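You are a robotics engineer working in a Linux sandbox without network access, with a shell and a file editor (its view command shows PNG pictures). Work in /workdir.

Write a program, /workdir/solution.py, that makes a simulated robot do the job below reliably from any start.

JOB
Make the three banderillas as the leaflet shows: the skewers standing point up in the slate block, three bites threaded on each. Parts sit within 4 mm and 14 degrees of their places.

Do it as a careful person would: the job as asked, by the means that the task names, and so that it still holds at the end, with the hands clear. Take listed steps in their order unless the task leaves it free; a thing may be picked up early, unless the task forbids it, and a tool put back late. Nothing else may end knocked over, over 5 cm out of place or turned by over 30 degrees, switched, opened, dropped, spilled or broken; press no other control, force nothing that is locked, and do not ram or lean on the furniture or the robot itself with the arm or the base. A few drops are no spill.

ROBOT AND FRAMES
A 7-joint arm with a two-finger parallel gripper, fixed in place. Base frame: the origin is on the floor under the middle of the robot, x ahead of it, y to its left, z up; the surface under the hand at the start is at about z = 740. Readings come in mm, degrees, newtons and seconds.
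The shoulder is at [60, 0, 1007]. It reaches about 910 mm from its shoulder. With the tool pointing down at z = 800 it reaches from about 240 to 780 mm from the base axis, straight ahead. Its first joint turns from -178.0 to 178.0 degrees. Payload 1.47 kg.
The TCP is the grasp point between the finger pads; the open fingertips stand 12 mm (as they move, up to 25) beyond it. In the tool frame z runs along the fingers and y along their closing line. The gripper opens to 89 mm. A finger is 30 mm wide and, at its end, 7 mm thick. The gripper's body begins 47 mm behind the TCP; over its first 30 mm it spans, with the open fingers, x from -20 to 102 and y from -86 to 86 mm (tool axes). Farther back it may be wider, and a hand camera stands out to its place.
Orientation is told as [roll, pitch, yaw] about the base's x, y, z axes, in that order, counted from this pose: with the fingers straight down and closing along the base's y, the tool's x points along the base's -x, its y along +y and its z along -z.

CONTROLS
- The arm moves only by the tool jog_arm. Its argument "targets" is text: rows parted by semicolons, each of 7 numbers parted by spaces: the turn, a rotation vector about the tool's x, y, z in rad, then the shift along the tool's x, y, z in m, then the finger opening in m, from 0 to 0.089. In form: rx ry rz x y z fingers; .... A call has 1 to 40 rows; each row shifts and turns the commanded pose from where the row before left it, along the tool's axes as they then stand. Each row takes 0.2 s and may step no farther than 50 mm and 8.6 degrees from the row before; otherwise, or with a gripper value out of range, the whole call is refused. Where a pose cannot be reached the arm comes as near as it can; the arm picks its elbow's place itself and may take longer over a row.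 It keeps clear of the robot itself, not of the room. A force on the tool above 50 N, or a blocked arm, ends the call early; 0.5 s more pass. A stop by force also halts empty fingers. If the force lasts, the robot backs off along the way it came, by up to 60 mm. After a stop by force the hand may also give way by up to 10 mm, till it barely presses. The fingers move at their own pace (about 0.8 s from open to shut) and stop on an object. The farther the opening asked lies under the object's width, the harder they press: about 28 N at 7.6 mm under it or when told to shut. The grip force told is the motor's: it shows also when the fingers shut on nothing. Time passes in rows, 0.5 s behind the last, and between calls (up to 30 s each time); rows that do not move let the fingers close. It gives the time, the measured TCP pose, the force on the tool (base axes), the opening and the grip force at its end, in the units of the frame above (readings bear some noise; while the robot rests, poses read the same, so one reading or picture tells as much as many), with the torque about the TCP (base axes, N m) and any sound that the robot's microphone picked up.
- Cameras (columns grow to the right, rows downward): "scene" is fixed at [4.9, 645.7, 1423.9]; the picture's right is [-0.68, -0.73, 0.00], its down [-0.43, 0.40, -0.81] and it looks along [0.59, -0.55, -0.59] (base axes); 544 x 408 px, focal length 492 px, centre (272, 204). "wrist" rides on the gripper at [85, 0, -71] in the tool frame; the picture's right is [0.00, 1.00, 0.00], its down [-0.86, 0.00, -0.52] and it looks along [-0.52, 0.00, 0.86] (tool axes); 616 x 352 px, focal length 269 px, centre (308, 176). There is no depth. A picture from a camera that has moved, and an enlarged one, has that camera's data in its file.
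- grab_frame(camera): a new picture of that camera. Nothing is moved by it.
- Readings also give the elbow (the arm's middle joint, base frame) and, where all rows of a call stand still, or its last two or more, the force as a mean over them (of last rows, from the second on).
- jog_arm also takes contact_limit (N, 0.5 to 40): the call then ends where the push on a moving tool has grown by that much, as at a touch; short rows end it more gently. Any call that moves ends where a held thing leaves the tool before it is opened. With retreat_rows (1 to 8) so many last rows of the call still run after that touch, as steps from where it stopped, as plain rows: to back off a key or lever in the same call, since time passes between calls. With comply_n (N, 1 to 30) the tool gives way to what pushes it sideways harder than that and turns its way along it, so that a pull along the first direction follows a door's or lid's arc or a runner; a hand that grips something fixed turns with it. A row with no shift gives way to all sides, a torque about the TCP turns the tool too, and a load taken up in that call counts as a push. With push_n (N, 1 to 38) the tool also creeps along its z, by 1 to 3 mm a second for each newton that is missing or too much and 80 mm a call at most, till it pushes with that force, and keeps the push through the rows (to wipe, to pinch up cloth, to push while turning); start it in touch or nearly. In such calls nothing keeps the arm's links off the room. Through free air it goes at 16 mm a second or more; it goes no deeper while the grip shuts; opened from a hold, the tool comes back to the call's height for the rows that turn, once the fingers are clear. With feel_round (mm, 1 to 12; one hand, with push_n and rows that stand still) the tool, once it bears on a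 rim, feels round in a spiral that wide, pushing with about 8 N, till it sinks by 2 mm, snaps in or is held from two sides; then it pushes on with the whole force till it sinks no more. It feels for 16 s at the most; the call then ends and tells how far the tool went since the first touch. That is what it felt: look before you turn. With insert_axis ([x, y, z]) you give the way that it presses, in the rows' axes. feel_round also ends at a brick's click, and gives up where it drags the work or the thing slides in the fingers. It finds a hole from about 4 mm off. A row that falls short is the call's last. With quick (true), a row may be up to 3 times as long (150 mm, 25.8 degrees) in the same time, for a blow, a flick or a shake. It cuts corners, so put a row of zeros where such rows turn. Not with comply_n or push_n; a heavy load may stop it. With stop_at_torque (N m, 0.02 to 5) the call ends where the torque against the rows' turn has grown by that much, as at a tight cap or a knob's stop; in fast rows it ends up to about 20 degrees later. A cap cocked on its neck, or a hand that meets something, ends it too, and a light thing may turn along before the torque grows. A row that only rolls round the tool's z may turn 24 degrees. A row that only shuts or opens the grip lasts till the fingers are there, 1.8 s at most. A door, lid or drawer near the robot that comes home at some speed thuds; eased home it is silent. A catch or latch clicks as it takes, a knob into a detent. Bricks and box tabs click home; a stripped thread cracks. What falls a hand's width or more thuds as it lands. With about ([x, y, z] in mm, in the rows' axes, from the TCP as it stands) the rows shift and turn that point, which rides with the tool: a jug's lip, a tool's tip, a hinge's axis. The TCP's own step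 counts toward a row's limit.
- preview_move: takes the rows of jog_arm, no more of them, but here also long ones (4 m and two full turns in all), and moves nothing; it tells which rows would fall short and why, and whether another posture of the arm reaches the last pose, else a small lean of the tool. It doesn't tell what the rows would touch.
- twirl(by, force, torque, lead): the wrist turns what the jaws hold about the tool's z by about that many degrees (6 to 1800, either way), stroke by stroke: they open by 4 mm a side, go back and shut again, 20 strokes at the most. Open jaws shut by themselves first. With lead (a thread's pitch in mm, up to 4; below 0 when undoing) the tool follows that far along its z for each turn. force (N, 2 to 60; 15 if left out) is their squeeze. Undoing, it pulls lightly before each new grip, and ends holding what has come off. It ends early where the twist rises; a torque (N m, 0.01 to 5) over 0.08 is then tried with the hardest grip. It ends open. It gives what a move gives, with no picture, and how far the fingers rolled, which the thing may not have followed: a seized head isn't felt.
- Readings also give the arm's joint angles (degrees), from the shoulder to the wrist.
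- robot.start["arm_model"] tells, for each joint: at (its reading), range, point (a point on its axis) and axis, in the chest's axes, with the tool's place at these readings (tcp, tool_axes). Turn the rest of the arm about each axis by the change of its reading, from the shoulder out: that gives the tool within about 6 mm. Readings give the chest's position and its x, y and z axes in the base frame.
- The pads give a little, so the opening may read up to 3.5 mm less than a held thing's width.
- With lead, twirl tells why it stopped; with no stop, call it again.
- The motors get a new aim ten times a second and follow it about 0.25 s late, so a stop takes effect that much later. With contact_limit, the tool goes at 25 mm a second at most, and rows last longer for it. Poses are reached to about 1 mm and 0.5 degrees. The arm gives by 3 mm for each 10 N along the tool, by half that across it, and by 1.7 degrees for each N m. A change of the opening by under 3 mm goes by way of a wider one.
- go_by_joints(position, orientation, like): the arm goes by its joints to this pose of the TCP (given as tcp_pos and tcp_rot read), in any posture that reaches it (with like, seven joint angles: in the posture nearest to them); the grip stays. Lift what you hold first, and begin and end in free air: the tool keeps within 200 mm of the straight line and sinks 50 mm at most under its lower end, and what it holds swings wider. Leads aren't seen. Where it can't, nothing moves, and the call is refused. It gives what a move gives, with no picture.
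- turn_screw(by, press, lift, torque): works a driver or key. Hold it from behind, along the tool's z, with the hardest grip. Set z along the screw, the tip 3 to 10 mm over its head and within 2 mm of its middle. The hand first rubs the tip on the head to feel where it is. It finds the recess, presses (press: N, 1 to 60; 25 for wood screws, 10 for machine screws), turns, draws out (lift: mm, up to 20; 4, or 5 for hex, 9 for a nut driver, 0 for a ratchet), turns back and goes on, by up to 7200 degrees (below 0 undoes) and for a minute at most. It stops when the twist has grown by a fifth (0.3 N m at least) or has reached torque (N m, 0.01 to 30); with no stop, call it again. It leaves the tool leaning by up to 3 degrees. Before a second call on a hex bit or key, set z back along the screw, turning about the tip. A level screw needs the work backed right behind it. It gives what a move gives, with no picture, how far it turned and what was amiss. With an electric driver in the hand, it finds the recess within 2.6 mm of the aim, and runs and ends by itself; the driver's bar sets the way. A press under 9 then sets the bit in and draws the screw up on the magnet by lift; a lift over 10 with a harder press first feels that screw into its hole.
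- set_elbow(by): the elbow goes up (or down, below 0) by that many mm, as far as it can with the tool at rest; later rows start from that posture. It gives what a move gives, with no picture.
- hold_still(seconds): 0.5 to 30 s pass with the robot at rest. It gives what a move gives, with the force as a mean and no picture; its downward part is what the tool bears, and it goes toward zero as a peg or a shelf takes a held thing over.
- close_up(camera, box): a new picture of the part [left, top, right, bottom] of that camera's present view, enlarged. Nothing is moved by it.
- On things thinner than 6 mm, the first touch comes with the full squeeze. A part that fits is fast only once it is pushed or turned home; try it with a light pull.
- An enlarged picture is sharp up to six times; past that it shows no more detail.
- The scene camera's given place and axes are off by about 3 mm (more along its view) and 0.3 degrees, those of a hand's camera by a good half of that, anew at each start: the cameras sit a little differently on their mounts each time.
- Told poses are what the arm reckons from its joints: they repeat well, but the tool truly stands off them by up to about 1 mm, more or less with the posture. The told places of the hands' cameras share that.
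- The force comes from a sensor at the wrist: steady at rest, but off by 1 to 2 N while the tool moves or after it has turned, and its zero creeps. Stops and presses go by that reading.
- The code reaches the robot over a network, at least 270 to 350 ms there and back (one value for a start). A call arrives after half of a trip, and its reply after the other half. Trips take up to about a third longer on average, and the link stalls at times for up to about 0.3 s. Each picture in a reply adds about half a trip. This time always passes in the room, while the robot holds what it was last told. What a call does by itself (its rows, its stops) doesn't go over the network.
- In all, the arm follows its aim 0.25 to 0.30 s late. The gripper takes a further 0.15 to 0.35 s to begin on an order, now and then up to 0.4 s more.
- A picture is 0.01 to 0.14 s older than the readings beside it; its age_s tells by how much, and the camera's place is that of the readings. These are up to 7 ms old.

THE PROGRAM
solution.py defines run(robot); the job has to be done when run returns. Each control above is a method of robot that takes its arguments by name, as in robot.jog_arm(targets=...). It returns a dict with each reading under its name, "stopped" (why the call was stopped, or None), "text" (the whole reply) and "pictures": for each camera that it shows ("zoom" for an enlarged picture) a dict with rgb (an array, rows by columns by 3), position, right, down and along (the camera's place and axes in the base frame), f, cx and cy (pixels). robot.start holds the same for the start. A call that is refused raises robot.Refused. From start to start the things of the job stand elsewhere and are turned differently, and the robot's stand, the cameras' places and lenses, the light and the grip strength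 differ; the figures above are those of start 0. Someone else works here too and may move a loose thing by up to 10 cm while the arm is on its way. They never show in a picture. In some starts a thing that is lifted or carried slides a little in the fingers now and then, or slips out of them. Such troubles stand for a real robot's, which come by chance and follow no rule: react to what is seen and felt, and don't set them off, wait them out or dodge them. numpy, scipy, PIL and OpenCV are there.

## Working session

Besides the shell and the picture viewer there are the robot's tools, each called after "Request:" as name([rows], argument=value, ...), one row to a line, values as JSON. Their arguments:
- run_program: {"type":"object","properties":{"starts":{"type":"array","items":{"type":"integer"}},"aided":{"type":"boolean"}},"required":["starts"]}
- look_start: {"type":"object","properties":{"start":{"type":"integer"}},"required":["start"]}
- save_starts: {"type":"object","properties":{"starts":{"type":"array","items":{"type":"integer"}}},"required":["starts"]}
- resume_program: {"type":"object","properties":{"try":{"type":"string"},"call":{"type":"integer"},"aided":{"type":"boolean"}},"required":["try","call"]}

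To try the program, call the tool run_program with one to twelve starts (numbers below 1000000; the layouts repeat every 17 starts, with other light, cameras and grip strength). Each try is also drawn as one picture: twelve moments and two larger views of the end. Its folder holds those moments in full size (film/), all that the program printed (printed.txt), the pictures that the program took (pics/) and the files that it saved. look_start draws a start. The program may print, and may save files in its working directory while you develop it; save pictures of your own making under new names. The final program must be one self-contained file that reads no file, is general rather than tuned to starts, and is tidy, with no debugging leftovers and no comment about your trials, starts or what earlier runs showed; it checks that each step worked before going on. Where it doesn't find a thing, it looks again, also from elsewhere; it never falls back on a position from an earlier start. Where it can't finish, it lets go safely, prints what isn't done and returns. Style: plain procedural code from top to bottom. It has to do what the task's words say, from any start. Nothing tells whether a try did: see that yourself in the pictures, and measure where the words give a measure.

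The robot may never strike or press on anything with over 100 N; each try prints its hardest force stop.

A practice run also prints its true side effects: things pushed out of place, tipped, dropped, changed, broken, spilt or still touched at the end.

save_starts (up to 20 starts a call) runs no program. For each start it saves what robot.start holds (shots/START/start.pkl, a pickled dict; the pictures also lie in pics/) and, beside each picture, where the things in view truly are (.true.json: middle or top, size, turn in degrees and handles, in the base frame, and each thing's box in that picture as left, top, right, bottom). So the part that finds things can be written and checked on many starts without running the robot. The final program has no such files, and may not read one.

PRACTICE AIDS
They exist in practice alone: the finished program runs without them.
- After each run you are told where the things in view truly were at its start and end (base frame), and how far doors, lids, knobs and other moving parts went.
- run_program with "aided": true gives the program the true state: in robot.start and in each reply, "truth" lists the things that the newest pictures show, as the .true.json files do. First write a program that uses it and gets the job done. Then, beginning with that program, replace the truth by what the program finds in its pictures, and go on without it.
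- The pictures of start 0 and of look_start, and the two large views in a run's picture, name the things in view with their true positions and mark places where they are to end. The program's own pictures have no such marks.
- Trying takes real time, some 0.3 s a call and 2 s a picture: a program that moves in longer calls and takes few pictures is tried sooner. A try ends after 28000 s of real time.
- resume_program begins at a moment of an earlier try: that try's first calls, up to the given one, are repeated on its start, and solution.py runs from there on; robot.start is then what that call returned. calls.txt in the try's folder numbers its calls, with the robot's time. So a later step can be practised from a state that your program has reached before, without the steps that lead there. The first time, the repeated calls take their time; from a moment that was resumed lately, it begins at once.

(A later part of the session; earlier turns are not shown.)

```bash
cd /workdir; cat src/a_head.py src/b_see.py
```

```text
"""Make three banderillas: stand the skewers in the slate block and thread three bites on each.

Lengths are in mm and angles in degrees, in the base frame unless a comment says otherwise.
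A thing is a dict of its kind, its middle p and its axes R, with z along its hole or shaft.
The middle of a skewer is that of its handle.
"""
import itertools

import cv2
import numpy as np
from scipy.spatial import cKDTree
from scipy.spatial.transform import Rotation

# The leaflet's steps: what goes to the block's three holes, layer by layer.
LAYERS = [
    ("skewer", "skewer", "skewer"),
    ("cheese", "chorizo", "cheese"),
    ("pepper", "onion", "pepper"),
    ("green olive", "black olive", "green olive"),
]
PARTS = [kind for layer in LAYERS for kind in layer]

TABLE = 740.0
HOLE_PITCH, HOLE_DEPTH, HOLE_WIDTH = 80.0, 20.0, 12.6
POINT = 106.0  # from the middle of a skewer's handle to its point
HOVER = 40.0  # how far over a grip the hand comes and goes

SIZE = {
    "skewer": (12, 12, 36),
    "cheese": (21.8, 21.8, 20),
    "chorizo": (27.7, 27.7, 18),
    "pepper": (27.6, 27.6, 21),
    "onion": (23, 23, 19),
    "green olive": (22, 22, 26),
    "black olive": (19.6, 19.6, 23),
    "slate": (250, 68, 32),
    "board": (190, 130, 10),
    "leaflet": (193, 420, 265),
}
SQUARE = ("skewer", "cheese", "slate", "board", "leaflet")
BARREL_END = {"pepper": 0.70, "onion": 0.78, "green olive": 0.74, "black olive": 0.76}

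# Radius and depth of the edges that show in each bite's hole.
HOLE_RIMS = {
    "cheese": [(2.3, 0)],
    "chorizo": [(2.2, 1.3)],
    "pepper": [(2.4, 1.5), (3.8, 0)],
    "onion": [(2.2, 1.4)],
    "green olive": [(2.9, 1.5), (4.3, 0)],
    "black olive": [(2.7, 1.5), (4.2, 0)],
}

# Ranges of hue and saturation in log colour ratios, with the light's cast taken out.
COLOUR = {
    "skewer": (60, 72, 0.28, 0.65),
    "cheese": (69, 86, 0.36, 0.80),
    "chorizo": (5, 32, 0.52, 0.85),
    "pepper": (3, 28, 0.85, 2.50),
    "onion": (62, 95, 0.11, 0.30),
    "green olive": (84, 102, 0.45, 1.80),
    "black olive": (-25, 20, 0.09, 0.30),
    "slate": (-180, 180, 0.0, 0.09),
    "board": (-180, 180, 0.0, 0.17),
    "leaflet": (-180, 180, 0.0, 0.17),
    "fingers": (-180, 180, 0.0, 0.12),
    "wood": (32, 52, 0.17, 0.70),
}
WOOD_TONE = np.array([0.30, -0.30])

EYE = np.eye(3)
UP = EYE[2]
DOWNWARD = np.diag([-1.0, 1.0, -1.0])  # the tool's axes at zero roll, pitch and yaw
SHOULDER = np.array([60.0, 0.0, 1007.0])
JOINT_RANGE = np.array([[-165, 165], [-105, 108], [-100, 100], [36, 165], [-150, 150], [-82, 165],
                        [-165, 165]])

# Boxes round the hand on the tool's +y side: palm, body, side box, camera, its stalk, wrist.
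HAND_BOXES = [((-27, 0, -85), (27, 54, -45)), ((-40, 0, -160), (40, 54, -85)),
              ((-56, 0, -135), (-25, 20, -82)), ((66, 0, -100), (108, 17, -54)),
              ((25, 0, -135), (80, 10, -72)), ((-46, 0, -290), (46, 46, -150))]

# The part of the table that is searched, as a grid of cells.
CELL = 2.0
GRID = np.dstack(np.meshgrid(np.arange(200, 1000, CELL), np.arange(-600, 800, CELL)))

S = {}  # the robot, its last readings and what is known about the table


# ---------------------------------------------------------------- geometry

def length(v):
    return np.linalg.norm(v, axis=-1)


def unit(v):
    return v / np.maximum(length(v), 1e-9)[..., None]


def turn(vector):
    """The rotation about a vector by its length in degrees."""
    return cv2.Rodrigues(np.radians(np.asarray(vector, float)))[0]


def turn_vector(R):
    return Rotation.from_matrix(R).as_rotvec(degrees=True)


def heading(v):
    return np.degrees(np.arctan2(v[1], v[0]))


def tool_axes(yaw, tilt, roll=0.0):
    """A tilt under zero puts the camera on top, with the fingers pointing against the yaw."""
    return turn([0, 0, yaw]) @ turn([0, -tilt, 0]) @ turn([roll, 0, 0]) @ DOWNWARD


def thing(kind, p, R):
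    return {"kind": kind, "p": np.asarray(p, float), "R": R}


def carried(held, p, R):
    """Where a thing given in the tool frame is with the tool at p, R."""
    return thing(held["kind"], p + R @ held["p"], R @ held["R"])


def in_tool(part, p, R):
    return thing(part["kind"], (part["p"] - p) @ R, R.T @ part["R"])


def corners(low, high):
    return np.array(list(itertools.product(*zip(low, high))), float)


def circle(radius, z, count=24):
    a = np.linspace(0, 2 * np.pi, count, endpoint=False)
    return np.column_stack([radius * np.cos(a), radius * np.sin(a), np.full(count, z)])


def rectangle(x, y, z, step):
    ends = np.array([[x, y, z], [-x, y, z], [-x, -y, z], [x, -y, z], [x, y, z]])
    return np.vstack([np.linspace(a, b, int(length(b - a) / step) + 1, endpoint=False)
                      for a, b in zip(ends, ends[1:])])


def convex_pieces(kind):
    """Points on the surface of each convex piece of a kind of thing, in its own frame."""
    x, y, z = np.array(SIZE[kind]) / 2
    levels = np.linspace(-1, 1, 9)
    if kind == "leaflet":
        rings = [rectangle(x * (1 - t) / 2, y, z * t, 20) for t in np.linspace(-1, 1, 14)]
    elif kind in ("slate", "board"):
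        rings = [rectangle(x, y, -z, 50), rectangle(x, y, z, 4)]
    elif kind in SQUARE:
        rings = [rectangle(x, y, z * t, 5) for t in levels]
    elif kind == "chorizo":
        rings = [circle(x, (z - 1.3) * t) for t in levels] + [circle(x - 1.3, h) for h in (-z, z)]
    else:
        taper = 1 - BARREL_END[kind] ** 2
        rings = [circle(x * np.sqrt(1 - taper * t * t), z * t) for t in levels]
    pieces = [np.vstack(rings)]
    if kind == "skewer":
        shaft = [circle(1.7, h, 8) for h in np.linspace(z, POINT - 9, 14)]
        pieces.append(np.vstack(shaft + [circle(0.4, POINT, 8)]))
    return pieces


PIECES = {kind: convex_pieces(kind) for kind in SIZE}


def pieces_of(item):
    return [item["p"] + piece @ item["R"].T for piece in item.get("pieces") or PIECES[item["kind"]]]


def points_of(items):
    return np.vstack([np.empty((0, 3))] + [piece for item in items for piece in pieces_of(item)])


def ground(points, margin=0.0):
    """The height of the table, a board or the block under these points."""
    height = np.full(np.shape(points)[:-1], TABLE)
    for slab in S["boards"] + [S["slate"]] if S["slate"] else S["boards"]:
        half = np.array(SIZE[slab["kind"]]) / 2
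        over = (abs((points - slab["p"]) @ slab["R"])[..., :2] < half[:2] + margin).all(-1)
        height = np.where(over, TABLE + 2 * half[2], height)
    return height


def fingertip(opening):
    """How far the fingertips stand beyond the TCP; they swing on 55 mm links."""
    return np.sqrt(55.0 ** 2 - (opening / 2 - 8.9) ** 2) - 30.0


def finger_boxes(inner, outer):
    """Boxes round the finger on the tool's +y side as it moves between two openings."""
    tip, near, far = fingertip(inner), inner / 2, outer / 2
    return [((-15, near, tip - 45), (15, far + 7, tip)),
            ((-9, near + 7, tip - 50), (9, far + 14, tip - 9)),
            ((-17, near + 2, tip - 64), (17, far + 20, tip - 42)),
            ((-16, 8, -75), (16, far + 43, tip - 56))]


def both_sides(boxes):
    return [corners(*box) * [1, side, 1] for box in boxes for side in (1, -1)]


# ---------------------------------------------------------------- pictures

def make_view(picture):
    """A picture as log colour ratios and log brightness, with its camera and the fingers' mask."""
    logs = np.log(cv2.GaussianBlur(np.asarray(picture["rgb"], np.float32), (0, 0), 0.8) + 8)
    tone = np.dstack([logs[..., 0] - logs[..., 1], logs[..., 2] - logs[..., 1], logs.mean(-1)])
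    wood = (tone[..., 0] > 0.18) & (tone[..., 0] < 0.6) & (tone[..., 2] > 3.7)
    usual = np.median(tone[wood][::7] if wood.any() else tone[0], axis=0)
    if S["cast"] is None:
        S["cast"] = usual[:2] - WOOD_TONE
    view = {
        "tone": tone - np.float32([*S["cast"], usual[2]]),
        "at": np.array(picture["position"]) + S["R"] @ S["camera shift"],
        "axes": unit(np.array([picture["right"], picture["down"], picture["along"]])).T,
        "f": picture["f"],
        "centre": np.array([picture["cx"], picture["cy"]]) - 0.5,
    }
    fingers = both_sides(finger_boxes(S["width"], S["width"]))
    view["free"] = 1 - silhouette(view, [{"p": S["p"], "R": S["R"], "pieces": fingers}], 1)
    return view


def unmasked(view):
    return dict(view, free=np.ones_like(view["free"]))


def project(view, points):
    """The pixels of points and their depths."""
    local = (points - view["at"]) @ view["axes"]
    depth = np.maximum(local[..., 2], 1.0)
    return view["centre"] + view["f"] * local[..., :2] / depth[..., None], depth


def sample(view, image, points):
    """The image's values where the points show; zero outside it."""
    pixels = project(view, points)[0].astype(np.float32)
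    values = cv2.remap(image, pixels.reshape(len(pixels), -1, 2), None, cv2.INTER_LINEAR)
    return values.reshape(points.shape[:-1] + image.shape[2:])


def silhouette(view, items, grow=0):
    mask = np.zeros(view["tone"].shape[:2], np.float32)
    for item in items:
        for piece in pieces_of(item):
            pixels, depth = project(view, piece)
            if (depth > 15).any():
                cv2.fillConvexPoly(mask, cv2.convexHull(np.int32(pixels[depth > 15].round())), 1)
    return cv2.dilate(mask, np.ones((2 * grow + 1, 2 * grow + 1), np.uint8))


def at_height(view, point, z):
    """The point of height z that shows at the same pixel."""
    return view["at"] + (point - view["at"]) * (z - view["at"][2]) / (point[2] - view["at"][2])


def grid_at(z):
    return np.dstack([GRID, np.full(GRID.shape[:2], z)])


def likeness(kind, tone):
    """From 0 to 1: how well tones match a kind's colour, which deepens in the shade."""
    hue_low, hue_high, pale, deep = COLOUR[kind]
    hue = np.degrees(np.arctan2(-tone[..., 1], tone[..., 0]))
    saturation = np.hypot(tone[..., 0], tone[..., 1])
    off = np.hypot(np.radians(hue - np.clip(hue, hue_low, hue_high)) * saturation,
                   np.maximum(pale - saturation, 0)) / (0.03 + 0.06 * pale)
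    return np.exp(-off ** 2 - (np.maximum(saturation / deep - 1, 0) / 0.35) ** 2)


# ---------------------------------------------------------------- fitting shapes to pictures

def outline(view, item):
    """Points along a thing's outline as the camera sees it, and the outward directions there."""
    count = 64 if item["kind"] in PARTS else 160
    points, normals = [], []
    for piece in pieces_of(item):
        rays = unit(piece - view["at"])
        ahead = unit(rays.max(0) + rays.min(0))
        right = unit(np.cross(view["axes"][:, 1], ahead))
        flat = rays @ np.array([right, np.cross(ahead, right)]).T / (rays @ ahead)[:, None]
        first = cv2.convexHull(np.float32(flat * 1000), returnPoints=False)[:, 0]
        second = np.roll(first, -1)
        way = np.r_[0, np.cumsum(length(rays[second] - rays[first]))]
        stops = (np.arange(count) + 0.5) / count * way[-1]
        side = np.searchsorted(way, stops) - 1
        share = ((stops - way[side]) / np.diff(way)[side])[:, None]
        points.append(piece[first[side]] * (1 - share) + piece[second[side]] * share)
        normals.append(unit(np.cross(rays[second[side]], rays[first[side]])))
    return np.vstack(points), np.vstack(normals)


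def find_edges(view, item, reach):
    """Seek a thing's edge within reach of its outline.

    Gives the outline's visible points and directions, the edge's offsets, their weights and the
    size of a pixel there.
    """
    points, normals = outline(view, item)
    pixel = project(view, points)[1] / view["f"]
    step = np.maximum(0.8 * pixel, reach / 10)
    offsets = np.arange(-13, 14) * step[:, None]
    lines = points[:, None] + offsets[..., None] * normals[:, None]
    tone = sample(view, view["tone"], lines)
    free = sample(view, view["free"], lines) > 0.99
    like = likeness(item["kind"], tone)
    contrast = length((tone[:, 4:-2] - tone[:, 2:-4]) * [2.5, 2, 1]) * free[:, 4:-2] * free[:, 2:-4]
    inside, outside = (like[:, :-6] + like[:, 1:-5]) / 2, (like[:, 5:-1] + like[:, 6:]) / 2
    offsets = offsets[:, 3:-3]
    score = np.sqrt(contrast) * (0.3 + inside) * (1.3 - outside)
    score *= np.exp(-0.5 * (offsets / np.maximum(reach, 2 * pixel)[:, None]) ** 2)
    peaks = (contrast[:, 1:-1] >= contrast[:, :-2]) & (contrast[:, 1:-1] >= contrast[:, 2:])
    rows, best = np.arange(len(points)), np.argmax(score[:, 1:-1] * peaks, axis=1) + 1
    before, peak, after = (contrast[rows, best + k] for k in (-1, 0, 1))
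    between = np.clip((after - before) / (2 * (2 * peak - before - after) + 1e-6), -0.5, 0.5)
    weight = np.clip((peak - 0.04) / 0.12, 0, 1) * (0.5 + 0.5 * inside[rows, best])
    found = points, normals, offsets[rows, best] + between * step, weight, pixel
    return [values[free[:, 11:16].all(1)] for values in found]


def fit(views, item, spread, frame=EYE, reaches=(5, 4, 3, 2, 1.2, 0.8)):
    """Move a thing till its outline lies on the pictures' edges.

    spread tells how far it may shift along and turn about the frame's axes. The result's "match",
    from 0 to 1, tells how much of its outline was found.
    """
    spread = np.array(spread, float)
    moved, fitted = np.zeros(6), dict(item)
    for reach in reaches:
        edges = zip(*(find_edges(view, fitted, reach) for view in views))
        points, normals, offsets, weight, pixel = (np.concatenate(values) for values in edges)
        if len(points) < 16:
            return dict(item, match=0.0)
        slope = np.hstack([normals @ frame, np.radians(np.cross(points - fitted["p"], normals)) @ frame])
        slope *= spread
        change = np.zeros(6)
        for scale in (1.0, 0.5, 0.3, 0.3):
            misfit = (offsets - slope @ change) / np.maximum(scale * reach, 0.6 * pixel)
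            weighted = slope.T * weight / (1 + misfit ** 2) ** 2 / (0.3 + pixel ** 2)
            change = np.linalg.solve(weighted @ slope + np.eye(6), weighted @ offsets - moved)
        moved += change
        fitted["p"] = item["p"] + frame @ (moved * spread)[:3]
        fitted["R"] = turn(frame @ (moved * spread)[3:]) @ item["R"]
    misfit = (offsets - slope @ change) / np.maximum(0.8 if item["kind"] in BARREL_END else 0.5, pixel)
    fitted["match"] = float(np.sum(weight * np.exp(-misfit ** 2)) / max(len(points), 45))
    return fitted


def presence(view, item):
    """How much more of a thing's colour shows just inside its outline than just outside.

    None if too little of it is in view.
    """
    points, normals = outline(view, item)
    points, normals = points[:64], normals[:64]
    free = sample(view, view["free"], points) > 0.99
    if free.mean() < 0.8:
        return None
    inside, outside = (likeness(item["kind"], sample(view, view["tone"], points + k * normals))
                       for k in (-2.5, 2.5))
    return float(np.mean((inside - outside)[free]))


def find_hole(view, part, reach):
    """The middle of a bite's hole on the end toward the camera, and how plain it is (0 to 1)."""
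    side = np.sign((view["at"] - part["p"]) @ part["R"][:, 2])
    end = SIZE[part["kind"]][2] / 2
    span = np.arange(-reach, reach + 0.01, 0.2)
    shifts = np.array([(x, y, 0) for x in span for y in span])
    radial = circle(0.35, 0)
    plain = []
    for radius, depth in HOLE_RIMS[part["kind"]]:
        rim = shifts[:, None] + circle(radius, side * (end - depth))
        steps = []
        for way in (radial, np.cross(UP, radial)):
            one, other = (sample(view, view["tone"], part["p"] + (rim + k * way) @ part["R"].T)
                          for k in (-1, 1))
            steps.append(length(one - other) ** 2)
        across, along = steps
        plain.append(np.mean((across - along) / (across + along + 0.005), axis=1))
    plain = np.mean(plain, axis=0)
    best = np.argmax(plain)
    return part["p"] + part["R"] @ (shifts[best] + UP * side * end), float(plain[best])


def resting(kind, view, spot, base, yaw, lying):
    """A part that shows at this spot, standing or lying at the height base."""
    R = turn([0, 0, yaw]) @ turn([0, 90 * lying, 0])
    return thing(kind, at_height(view, spot, base + SIZE[kind][0 if lying else 2] / 2), R)


def identify(view, kind, spot):
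    """The pose in which a part of this kind best explains what shows at a spot."""
    guesses = []
    for base in {float(ground(spot, margin)) for margin in (-12, 12)}:
        if kind == "skewer":
            shafts = at_height(view, spot, base + 6) + np.stack(
                [circle(r, 0, 360) for r in range(6, 100, 3)], axis=1)
            yaw = np.argmax(likeness(kind, sample(view, view["tone"], shafts)).mean(1))
            guesses += [resting(kind, view, spot + turn([0, 0, yaw])[:, 0] * along, base, yaw, True)
                        for along in (-8, 0, 8)]
        else:
            standing = (0, 30, 60) if kind in SQUARE else (0,)
            guesses += [resting(kind, view, spot, base, yaw, False) for yaw in standing]
            guesses += [resting(kind, view, spot, base, yaw, True) for yaw in range(0, 180, 30)]
    fits = [fit([view], guess, (8, 8, 0, 0, 0, 30)) for guess in guesses]
    for part in fits:
        upright = abs(part["R"][2, 2]) > 0.7
        foot = part["p"][2] - SIZE[kind][2 if upright else 0] / 2
        borne = abs(foot - ground(part["p"], SIZE[kind][0] / 4)) < 1
        part["merit"] = (part["match"] + (presence(view, part) or 0)) / 2 - 0.5 * (not borne)
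        if kind != "skewer" and abs(unit(view["at"] - part["p"]) @ part["R"][:, 2]) > 0.45:
            part["merit"] += 0.8 * (find_hole(view, part, 1.6)[1] - 0.4)
    return max(fits, key=lambda part: part["merit"])


def camera_error(view):
    """How far the camera sits from its told place (tool frame), from where the fingertips show."""
    half, tip = S["width"] / 2, fingertip(S["width"])
    finger = np.vstack([circle(radius, half + y)[:, [0, 2, 1]] + [x, 0, z]
                        for y, radius in ((0, 2), (2, 3), (7, 3))
                        for x in (-12, 12) for z in (tip - 3, tip - 42)])
    fingers = dict(thing("fingers", S["p"], S["R"]), pieces=[finger, finger * [1, -1, 1]])
    seen = fit([unmasked(view)], fingers, (4, 4, 4, 0, 0, 0), reaches=(4, 3, 2, 1.2, 0.8, 0.6))
    return (S["p"] - seen["p"]) @ S["R"] if seen["match"] > 0.4 else None


def table_map(views, z, measure):
    """The mean over the views of a measure of tone on each cell at height z; zero if unseen."""
    cells = grid_at(z)
    seen = [sample(view, view["free"] * (1 - silhouette(view, S["leaflet"])), cells) for view in views]
    total = sum(free * sample(view, np.float32(measure(view["tone"])), cells)
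                for view, free in zip(views, seen))
    return total / np.maximum(sum(seen), 1)


def best_rectangle(evidence, size, yaws, open_back=False):
    """Score, middle and yaw of the rectangle with most evidence inside it and least round it."""
    coarse = cv2.blur(evidence, (3, 3))[::2, ::2]
    half, rim = np.array(size[:2]) / 2, 14
    span = np.arange(-52, 53) * 2 * CELL
    cells = np.dstack(np.meshgrid(span, span))
    found = []
    for yaw in yaws:
        local = cells @ turn([0, 0, yaw])[:2, :2]
        beyond = (abs(local) - half).max(-1)
        inside, around = beyond < 0, (beyond > 0) & (beyond < rim)
        if open_back:
            around &= local[..., 0] < 0
        kernel = np.float32(0.6 * inside / inside.sum() - 0.4 * around / around.sum())
        scores = cv2.filter2D(coarse, -1, kernel, borderType=cv2.BORDER_CONSTANT)
        _, score, _, (column, row) = cv2.minMaxLoc(scores)
        found.append((score, GRID[2 * row, 2 * column], yaw))
    return max(found, key=lambda entry: entry[0])


def find_slabs(views, kind, most):
    """The slate block or the boards in these views."""
    def measure(tone):
        bright = tone[..., 2] > 0.42
        return 2 * likeness(kind, tone) * (bright if kind == "board" else ~bright) - 1

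    size, slabs = SIZE[kind], []
    evidence = table_map(views, TABLE + size[2], measure)
    for _ in range(most + 2):
        score, middle, yaw = best_rectangle(evidence, size, range(0, 180, 4))
        if score < 0.3 or len(slabs) == most:
            break
        slab = thing(kind, [*middle, TABLE + size[2] / 2], turn([0, 0, yaw]))
        slab = fit(views, slab, (15, 15, 0, 0, 0, 10), reaches=(14, 10, 6, 4, 2, 1.5))
        local = (grid_at(0) - slab["p"]) @ slab["R"]
        evidence[(abs(local[..., :2]) < np.array(size[:2]) / 2).all(-1)] = -1
        if slab["match"] > 0.35:
            slabs.append(slab)
    return slabs


def find_leaflet(views):
    """The leaflet's stand, from the long edge on which it meets the table."""
    evidence = table_map(views, TABLE, lambda tone: 2 * likeness("leaflet", tone) - 1)
    depth, width, height = SIZE["leaflet"]
    score, middle, yaw = best_rectangle(evidence, (24, width), range(-30, 31), open_back=True)
    if score < 0.5:
        return []
    R = turn([0, 0, yaw])
    stand = thing("leaflet", [*middle, TABLE + height / 2] + R[:, 0] * (depth / 2 - 12), R)
    return [fit(views, stand, (6, 10, 0, 0, 0, 1), reaches=(12, 8, 5, 3))]


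def likely_spots(view, kinds, known):
    """Spots with the colour and size of a part that no known thing explains, best first.

    Each comes with the kinds that it might be.
    """
    cells = grid_at(TABLE + 12)
    unexplained = view["free"] * (1 - silhouette(view, known, 2))
    blobs = []
    for kind in kinds:
        like = likeness(kind, view["tone"]) * unexplained
        if kind == "black olive":
            like *= view["tone"][..., 2] < -0.1
        like = sample(view, np.float32(like), cells)
        blur = SIZE[kind][0] / CELL / 4
        blobs.append(cv2.GaussianBlur(like, (0, 0), blur) - cv2.GaussianBlur(like, (0, 0), 4 * blur))
    seen = cv2.erode(sample(view, view["free"], cells), np.ones((11, 11), np.uint8))
    best = np.max(blobs, axis=0)
    peaks = (best == cv2.dilate(best, np.ones((15, 15), np.uint8))) & (best * seen > 0.22)
    spots = []
    for cell in sorted(zip(*np.nonzero(peaks)), key=lambda cell: -best[cell]):
        ranked = sorted(((blob[cell], kind) for kind, blob in zip(kinds, blobs)), reverse=True)
        spots.append((cells[cell], [kind for strength, kind in ranked if strength > 0.1]))
    return spots
```

```bash
cd /workdir; cat src/c_arm.py src/d_plan.py
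```

```text
# ---------------------------------------------------------------- the arm

def spin(angle):
    """Rotations about z by angles in radians."""
    c, s, zero = np.cos(angle), np.sin(angle), np.zeros_like(angle)
    rows = np.stack([c, -s, zero, s, c, zero, zero, zero, zero + 1], -1)
    return rows.reshape(np.shape(angle) + (3, 3))


def arm_pose(joints):
    """The TCP, the tool's axes, the elbow and the wrist at these joint angles."""
    q, twist = np.radians(joints), turn([90, 0, 0])
    upper = spin(q[0]) @ twist.T @ spin(q[1]) @ twist @ spin(q[2])
    fore = upper @ twist @ spin(np.pi - q[3])
    hand = fore @ twist @ spin(q[4]) @ twist @ spin(q[5])
    R = hand @ twist.T @ spin(q[6])
    elbow = SHOULDER + upper @ [52.5, 0, 293]
    wrist = elbow + fore @ [77.5, -342.5, 0]
    return wrist + 76 * hand[:, 0] + 247 * R[:, 2], R, elbow, wrist


def strain(joints):
    """How awkward postures are: elbow swung out, arm stretched or folded, wrist near its limits."""
    _, _, q3, q4, q5, q6, q7 = np.moveaxis(joints, -1, 0)
    excess = [(60 - q4) / 20, (q4 - 140) / 20, (abs(q5) - 80) / 60, -q6 / 80, (q6 - 135) / 30,
              (abs(q7) - 115) / 50]
    return abs(q3) / 40 + abs(q5) / 400 + np.sum(np.maximum(excess, 0) ** 2, axis=0)


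def solve_arm(p, R):
    """The least strained joint angles for a pose of the tool, or None."""
    twist = turn([90, 0, 0])
    q7 = np.radians(np.arange(*JOINT_RANGE[6]))
    hand = R @ spin(-q7) @ twist
    to_shoulder = np.einsum("nji,nj->ni", hand, SHOULDER - p + 247 * R[:, 2] + 76 * hand[:, :, 0])
    upper, fore = np.hypot(52.5, 293), np.hypot(77.5, 342.5)
    cosine = (upper ** 2 + fore ** 2 - length(to_shoulder) ** 2) / (2 * upper * fore)
    bend = np.arccos(np.clip(cosine, -1, 1)) - np.arctan2(52.5, 293) - np.arctan2(77.5, 342.5)
    in_forearm = [-77.5, 342.5, 0] - spin(-bend) @ [52.5, 293, 0]
    sine = to_shoulder[:, 2] / in_forearm[:, 0]
    real = (abs(cosine) < 1) & (abs(sine) < 1)
    q7, hand, to_shoulder, bend, in_forearm = (
        values[real] for values in (q7, hand, to_shoulder, bend, in_forearm))
    postures = []
    for q5 in (np.arcsin(sine[real]), np.pi - np.arcsin(sine[real])):
        q6 = (np.arctan2(-in_forearm[:, 1], in_forearm[:, 0] * np.cos(q5))
              - np.arctan2(to_shoulder[:, 1], to_shoulder[:, 0]))
        arm = hand @ spin(-q6) @ twist.T @ spin(-q5) @ twist.T @ spin(-bend) @ twist.T
        side = np.where(arm[:, 2, 0] < 0, 1, -1)
        postures.append(np.column_stack([
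            np.arctan2(side * arm[:, 1, 2], side * arm[:, 0, 2]),
            side * np.arccos(np.clip(arm[:, 2, 2], -1, 1)),
            np.arctan2(side * arm[:, 2, 1], -side * arm[:, 2, 0]), np.pi - bend, q5, q6, q7]))
    postures = (np.degrees(np.vstack(postures)) + 180) % 360 - 180
    postures = postures[((postures > JOINT_RANGE[:, 0]) & (postures < JOINT_RANGE[:, 1])).all(1)]
    return postures[np.argmin(strain(postures))] if len(postures) else None


def note(reply):
    S.update(p=np.array(reply["tcp_pos"], float), joints=np.array(reply["joint angles"], float),
             R=Rotation.from_euler("xyz", reply["tcp_rot"], degrees=True).as_matrix() @ DOWNWARD,
             width=reply["width"])


def jog(poses, step=40.0, **options):
    """Move straight from pose to pose, by at most step a row. False if the robot stopped early."""
    rows, (p, R) = [], S["aim"]
    for next_p, next_R in poses + poses[-1:]:
        swing = turn_vector(R.T @ next_R)
        count = int(max(length(next_p - p) / step, length(swing) / 8)) + 1
        for k in range(count):
            shift = (next_p - p) @ R @ turn(swing * k / count) / count
            rows.append([*np.radians(swing) / count, *shift / 1000, S["opening"] / 1000])
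        p, R = next_p, next_R
    for first in range(0, len(rows), 40):
        text = ";".join(" ".join("%.6f" % value for value in row) for row in rows[first:first + 40])
        reply = S["robot"].jog_arm(targets=text, **options)
        note(reply)
        if reply["stopped"]:
            S["aim"] = S["p"], S["R"]
            return False
    arrived = is_at(p, R, 6)
    S["aim"] = (p, R) if arrived else (S["p"], S["R"])
    return arrived


def is_at(p, R, within):
    return length(S["p"] - p) < within and length(turn_vector(S["R"].T @ R)) < 1.5 * within


def settle(p, R, within):
    """Go to a nearby pose and work off what the readings show to be left."""
    for _ in range(4):
        if not jog([(p, R)], step=12):
            return False
        if is_at(p, R, within):
            return True
        S["aim"] = S["p"], S["R"]
    return is_at(p, R, 3 * within)


def rise(by):
    p, R = S["aim"]
    return jog([(p + UP * by, R)], step=15)


def set_fingers(opening):
    S["opening"] = opening
    jog([S["aim"]])


def take_posture(joints):
    """Let the robot find its own way to these joint angles; for free air only."""
    p, R = arm_pose(joints)[:2]
    angles = Rotation.from_matrix(R @ DOWNWARD).as_euler("xyz", degrees=True)
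    try:
        note(S["robot"].go_by_joints(position=p.tolist(), orientation=angles.tolist(),
                                     like=joints.tolist()))
    except S["robot"].Refused:
        return False
    S["aim"] = S["p"], S["R"]
    return True


# ---------------------------------------------------------------- keeping clear of things

def seat_of(layer, hole):
    """A part of the given layer as it is to sit at one of the block's holes."""
    heights = [SIZE[kinds[hole]][2] for kinds in LAYERS[:layer + 1]]
    above = SIZE["slate"][2] / 2 - HOLE_DEPTH + sum(heights) - heights[-1] / 2
    slate = S["slate"]
    return thing(LAYERS[layer][hole], slate["p"] + slate["R"] @ [(hole - 1) * HOLE_PITCH, 0, above],
                 slate["R"])


def seated_parts():
    return [seat_of(layer, hole) for hole in range(3) for layer in range(S["built"][hole])]


def obstacles(without=None, extra=()):
    """Points on everything that stands on the table."""
    loose = [part for part in S["loose"] if part is not without]
    clouds = [points_of([S["slate"]] + S["boards"] + seated_parts() + loose + list(extra))]
    clouds += [stand["p"] + 1.05 * (points_of([stand]) - stand["p"]) for stand in S["leaflet"]]
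    return cKDTree(np.vstack(clouds))


def hand_clearance(p, R, inner, outer, around):
    """How far the hand is from the obstacles, with the fingers anywhere between two openings."""
    boxes = np.array(finger_boxes(inner, outer) + HAND_BOXES, float)
    outermost = p + np.vstack(both_sides(boxes)) @ R.T
    above = outermost[:, 2] - ground(outermost)
    if above[:16].min() < 0.5 or above[32:].min() < 6:
        return 0.0
    local = (around.data[around.query_ball_point(p - 110 * R[:, 2], 225)] - p) @ R
    local[:, 1] = abs(local[:, 1])
    gaps = np.maximum(np.maximum(boxes[:, None, 0] - local, local - boxes[:, None, 1]), 0)
    return float(np.sqrt(np.einsum("bpi,bpi->bp", gaps, gaps).min(initial=900)))


def arm_clearance(joints, around):
    p, R, elbow, wrist = arm_pose(joints)
    spine = np.vstack([np.linspace(elbow, wrist, 9), np.linspace(wrist, p - 247 * R[:, 2], 3)])
    return min(around.query(spine)[0].min(), spine[:, 2].min() - TABLE) - 75


def reach(p, R, around):
    """Joint angles for a pose that keep the arm off the obstacles, or None."""
    joints = solve_arm(p, R)
    return joints if joints is not None and arm_clearance(joints, around) > 0 else None


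def room_at(joints, around):
    """The clearance of the hand, what it holds and the arm in a posture."""
    p, R = arm_pose(joints)[:2]
    gaps = [hand_clearance(p, R, *sorted([S["width"], S["opening"]]), around),
            arm_clearance(joints, around) + 20, p[2] - TABLE - 30]
    if S["held"]:
        points = points_of([carried(S["held"], p, R)])[::5]
        gaps += [around.query(points)[0].min(), points[:, 2].min() - TABLE]
    return min(gaps)


def postures_between(first, last):
    """Postures along the straight way between two, close enough to check each for room."""
    poses = [arm_pose(joints) for joints in np.linspace(first, last, 7)]
    stride = max(max(length(b[0] - a[0]) / 19, length(turn_vector(a[1].T @ b[1])) / 3.8)
                 for a, b in zip(poses, poses[1:]))
    return np.linspace(first, last, 2 * int(3 * stride) + 3)[1:]


def postures_above(joints):
    """A posture and others that hold the tool ever higher and nearer to the robot."""
    p, R = arm_pose(joints)[:2]
    inward = (SHOULDER - p) * [1, 1, 0]
    postures = [joints]
    for lift, share in ((60, 0.0), (120, 0.05), (170, 0.2), (220, 0.7)):
        higher = p + UP * min(lift, max(TABLE + 340 - p[2], 0))
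        raised = solve_arm(higher + unit(inward) * share * max(length(inward) - 420, 0), R)
        if raised is not None:
            postures.append(raised)
    return postures


def travel(goal):
    """Bring the tool to the pose of a posture, by the lowest way that has room."""
    around = obstacles()
    margin = max(min(room_at(S["joints"], around), room_at(goal, around), 20) * 0.75, 0)
    ups, downs = postures_above(S["joints"]), postures_above(goal)
    for i, j in sorted(itertools.product(range(len(ups)), range(len(downs))), key=sum):
        stops = ups[:i + 1] + downs[j::-1]
        way = np.vstack([postures_between(a, b) for a, b in zip(stops, stops[1:])])
        if all(room_at(joints, around) >= margin for joints in way):
            return jog([arm_pose(joints)[:2] for joints in way[1::2]])
    return False


# ---------------------------------------------------------------- planning

def is_upright(part):
    return abs(part["R"][2, 2]) > 0.7


def grip_width(held):
    return SIZE[held["kind"]][2 if abs(held["R"][1, 2]) > 0.7 else 0]


def tool_for(held, goal):
    """The pose of the tool that brings a held part to a goal."""
    R = goal["R"] @ held["R"].T
    return goal["p"] - R @ held["p"], R


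def entry_height(layer, hole):
    """How far over its seat a part is when it meets the hole or the skewer's point."""
    if layer == 0:
        return HOLE_DEPTH
    seat = seat_of(layer, hole)
    return seat_of(0, hole)["p"][2] + POINT - seat["p"][2] + SIZE[seat["kind"]][2] / 2


def seat_pose(held, layer, hole, yaw):
    seat = seat_of(layer, hole)
    return tool_for(held, dict(seat, R=turn([0, 0, yaw]) @ seat["R"]))


def plan_seat(held, layer, hole, around):
    """The best way to bring a held part to its seat, or None.

    "short" is how far over the seat the hand has to let go; the part slides the rest.
    """
    kind, axis, width = held["kind"], held["R"][:, 2], grip_width(held)
    if not (axis[0] > 0.2 and axis[2] < -0.1 and abs(axis[1]) < 0.35):
        return None
    most = {"skewer": 13, "cheese": 5}.get(kind, 21)
    options = []
    for yaw in range(0, 360, 90 if kind in SQUARE else 15):
        p, R = seat_pose(held, layer, hole, yaw)
        low = reach(p, R, around)
        high = None if low is None else reach(p + UP * (entry_height(layer, hole) + 20), R, around)
        if high is None:
            continue
        for short in range(0, most, 2):
            room = hand_clearance(p + UP * short, R, width, width + 10, around)
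            if room > 1.5:
                crosswise = abs(R[:, 1] @ S["slate"]["R"][:, 0])
                cost = max(strain(low), strain(high)) + short / 20 + 1 - crosswise
                options.append({"cost": cost, "yaw": yaw, "short": short, "above": high})
                break
    return min(options, key=lambda option: option["cost"], default=None)


def hole_order(layer):
    """The order in which to serve the holes; skewers must not stand in the way of the next."""
    if layer > 0:
        return 0, 2, 1
    skewer = thing("skewer", [0, 0, 0], turn([0, 90, 0]))
    R = tool_axes(180, 25)
    held = in_tool(skewer, grip_position(skewer, R, 22, 0, True), R)

    def cost(order):
        standing = [seat_of(0, hole) for hole in order]
        plans = [plan_seat(held, 0, hole, obstacles(extra=standing[:k])) for k, hole in enumerate(order)]
        return sum(plan["cost"] if plan else 100 for plan in plans)

    return min(itertools.permutations(range(3)), key=cost)


def grip_point(part, direct):
    """A skewer on its way to the block is held by the handle's top, to leave the foot free."""
    along = 0 if part["kind"] != "skewer" else 20 if direct else 4
    return part["p"] + part["R"][:, 2] * along


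def grip_position(part, R, opening, lift, direct):
    """The TCP with which the pads cover a part best without touching what it rests on."""
    up_x, up_y, up_z = abs(R[2])
    depth = SIZE[part["kind"]][2 if is_upright(part) else 0] / 2 - 1 - lift - (opening / 2 + 7) * up_y
    even = min(depth / (up_x + up_z), 9)
    from_side = even + (15 - even) * max(1 - up_x / 0.4, 0)
    from_tip = min((depth - from_side * up_x) / up_z, 11)
    on_pad = [(from_side - 15) * np.sign(R[2, 0]), 0, fingertip(20) - from_tip]
    return grip_point(part, direct) - R @ on_pad


def grip_choices(part):
    """Cost, yaw, skew, tilt, roll and lift of each way to grip a part, and whether it is direct.

    A direct grip can take the part to its seat; the others can only move it to a better spot.
    With a skew the closing fingers turn the part by that much.
    """
    kind, upright = part["kind"], is_upright(part)
    facing = heading(part["R"][:, 0 if upright else 2])
    if kind == "skewer":
        sides, skews = (0, 180), (0, -15, 15, -30, 30, -45, 45)
    elif upright and kind not in SQUARE:
        sides, skews = range(0, 360, 15), (0,)
    else:
        sides, skews = (0, 90, 180, 270), (0, -12, 12, -24, 24)
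    tilts = (25, 20, 15, 10, 0, -20, -30, -40, -50, -60)
    for side, skew, tilt, roll, lift in itertools.product(sides, skews, tilts, (0, -8, 8, -16, 16),
                                                          (0,) if kind == "skewer" else (0, 5, 11)):
        cost = abs(skew) / 18 + abs(roll) / 7 + lift / 4
        if upright:
            direct, ideal = tilt <= -20, -30
        else:
            direct, ideal = tilt >= 10 and side in ((180,) if kind == "skewer" else (0, 180)), 25
        if direct:
            yield cost + abs(tilt - ideal) / 25, facing + side, skew, tilt, roll, lift, True
        yield cost + 4 + abs(tilt) / 50, facing + side, skew, tilt, roll, lift, False


def plan_pick(part, around, layer=None, hole=None, moving=True):
    """The best grip on a part: a direct one if a seat is given, or one for moving it. None if none."""
    best = {"cost": 14.0}
    for cost, yaw, skew, tilt, roll, lift, direct in sorted(grip_choices(part)):
        if cost >= best["cost"]:
            break
        if not (layer is not None if direct else moving):
            continue
        R, pivot = tool_axes(yaw + skew, tilt, roll), grip_point(part, direct)
        cost += 1.5 * sum(length(spot - part["p"]) < 25 and length(turn_vector(R.T @ axes)) < 12
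                          for spot, axes in S["misses"])
        turned = carried(in_tool(part, pivot, EYE), pivot, turn([0, 0, skew]))
        width = grip_width(in_tool(turned, pivot, R))
        span = width + (30 if part["kind"] == "skewer" else 20) * np.tan(np.radians(abs(skew)))
        p = grip_position(part, R, span + 14, lift, direct)
        low = reach(p, R, around)
        high = None if low is None else reach(p + UP * HOVER, R, around)
        if high is None or cost + max(strain(low), strain(high)) >= best["cost"]:
            continue
        if skew and around.query(points_of([turned]))[0].min() < 1:
            continue
        room, opening = max((min(hand_clearance(p, R, width, span + 2 * gap, around), gap), span + 2 * gap)
                            for gap in (2.5, 4, 7))
        if room < 1.5:
            continue
        cost += max(strain(low), strain(high)) + 4 / room
        held = in_tool(turned, p, R)
        if part["kind"] != "skewer" and held["R"][0, 2] < 0:
            held["R"] = held["R"] @ turn([180, 0, 0])
        if direct and cost < best["cost"]:
            seat = plan_seat(held, layer, hole, around)
            cost += seat["cost"] / 2 if seat else 100
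        if cost < best["cost"]:
            best = {"cost": cost, "p": p, "R": R, "above": high, "opening": opening, "held": held,
                    "direct": direct}
    return best if "p" in best else None


def plan_parking(held, layer, hole):
    """A pose in which to put a held part down on free table, from where it can be taken on."""
    up = S["up in tool"] @ held["R"]
    if held["kind"] in SQUARE or abs(up[2]) > 0.7:
        up = up * (abs(up) == abs(up).max())
    else:
        up = up * [1, 1, 0]
    up = held["R"] @ unit(up)
    tilt, roll = np.degrees([-np.arcsin(up[0]), np.arctan2(up[1], -up[2])])
    around, options = obstacles(), []
    for radius, bearing, swing in itertools.product(range(400, 641, 40), range(-35, 61, 6),
                                                    (0, -45, 45, -90, 90)):
        R = tool_axes(bearing + 180 + swing, tilt, roll)
        p = SHOULDER + turn([0, 0, bearing])[:, 0] * radius
        points = points_of([carried(held, p, R)])
        drop = UP * (points[:, 2].min() - TABLE - 0.5)
        room = around.query(points[::5] - drop)[0].min()
        if room > 25 and ground(points).max() == TABLE:
            options.append((abs(swing) / 90 + 150 / min(room, 90), p - drop, R))
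    width = grip_width(held)
    for _, p, R in sorted(options, key=lambda option: option[0]):
        high = reach(p + UP * HOVER, R, around)
        shorts = [short for short in (0, 2, 4, 8, 14)
                  if high is not None and hand_clearance(p + UP * short, R, width, width + 14, around) > 8]
        if not shorts or strain(high) > 1.5 or reach(p, R, around) is None:
            continue
        onward = layer is None or plan_pick(carried(held, p, R), around, layer, hole, moving=False)
        if onward is True or onward and onward["cost"] < 3.5:
            return {"p": p + UP * shorts[0], "R": R, "above": high}
    return None
```

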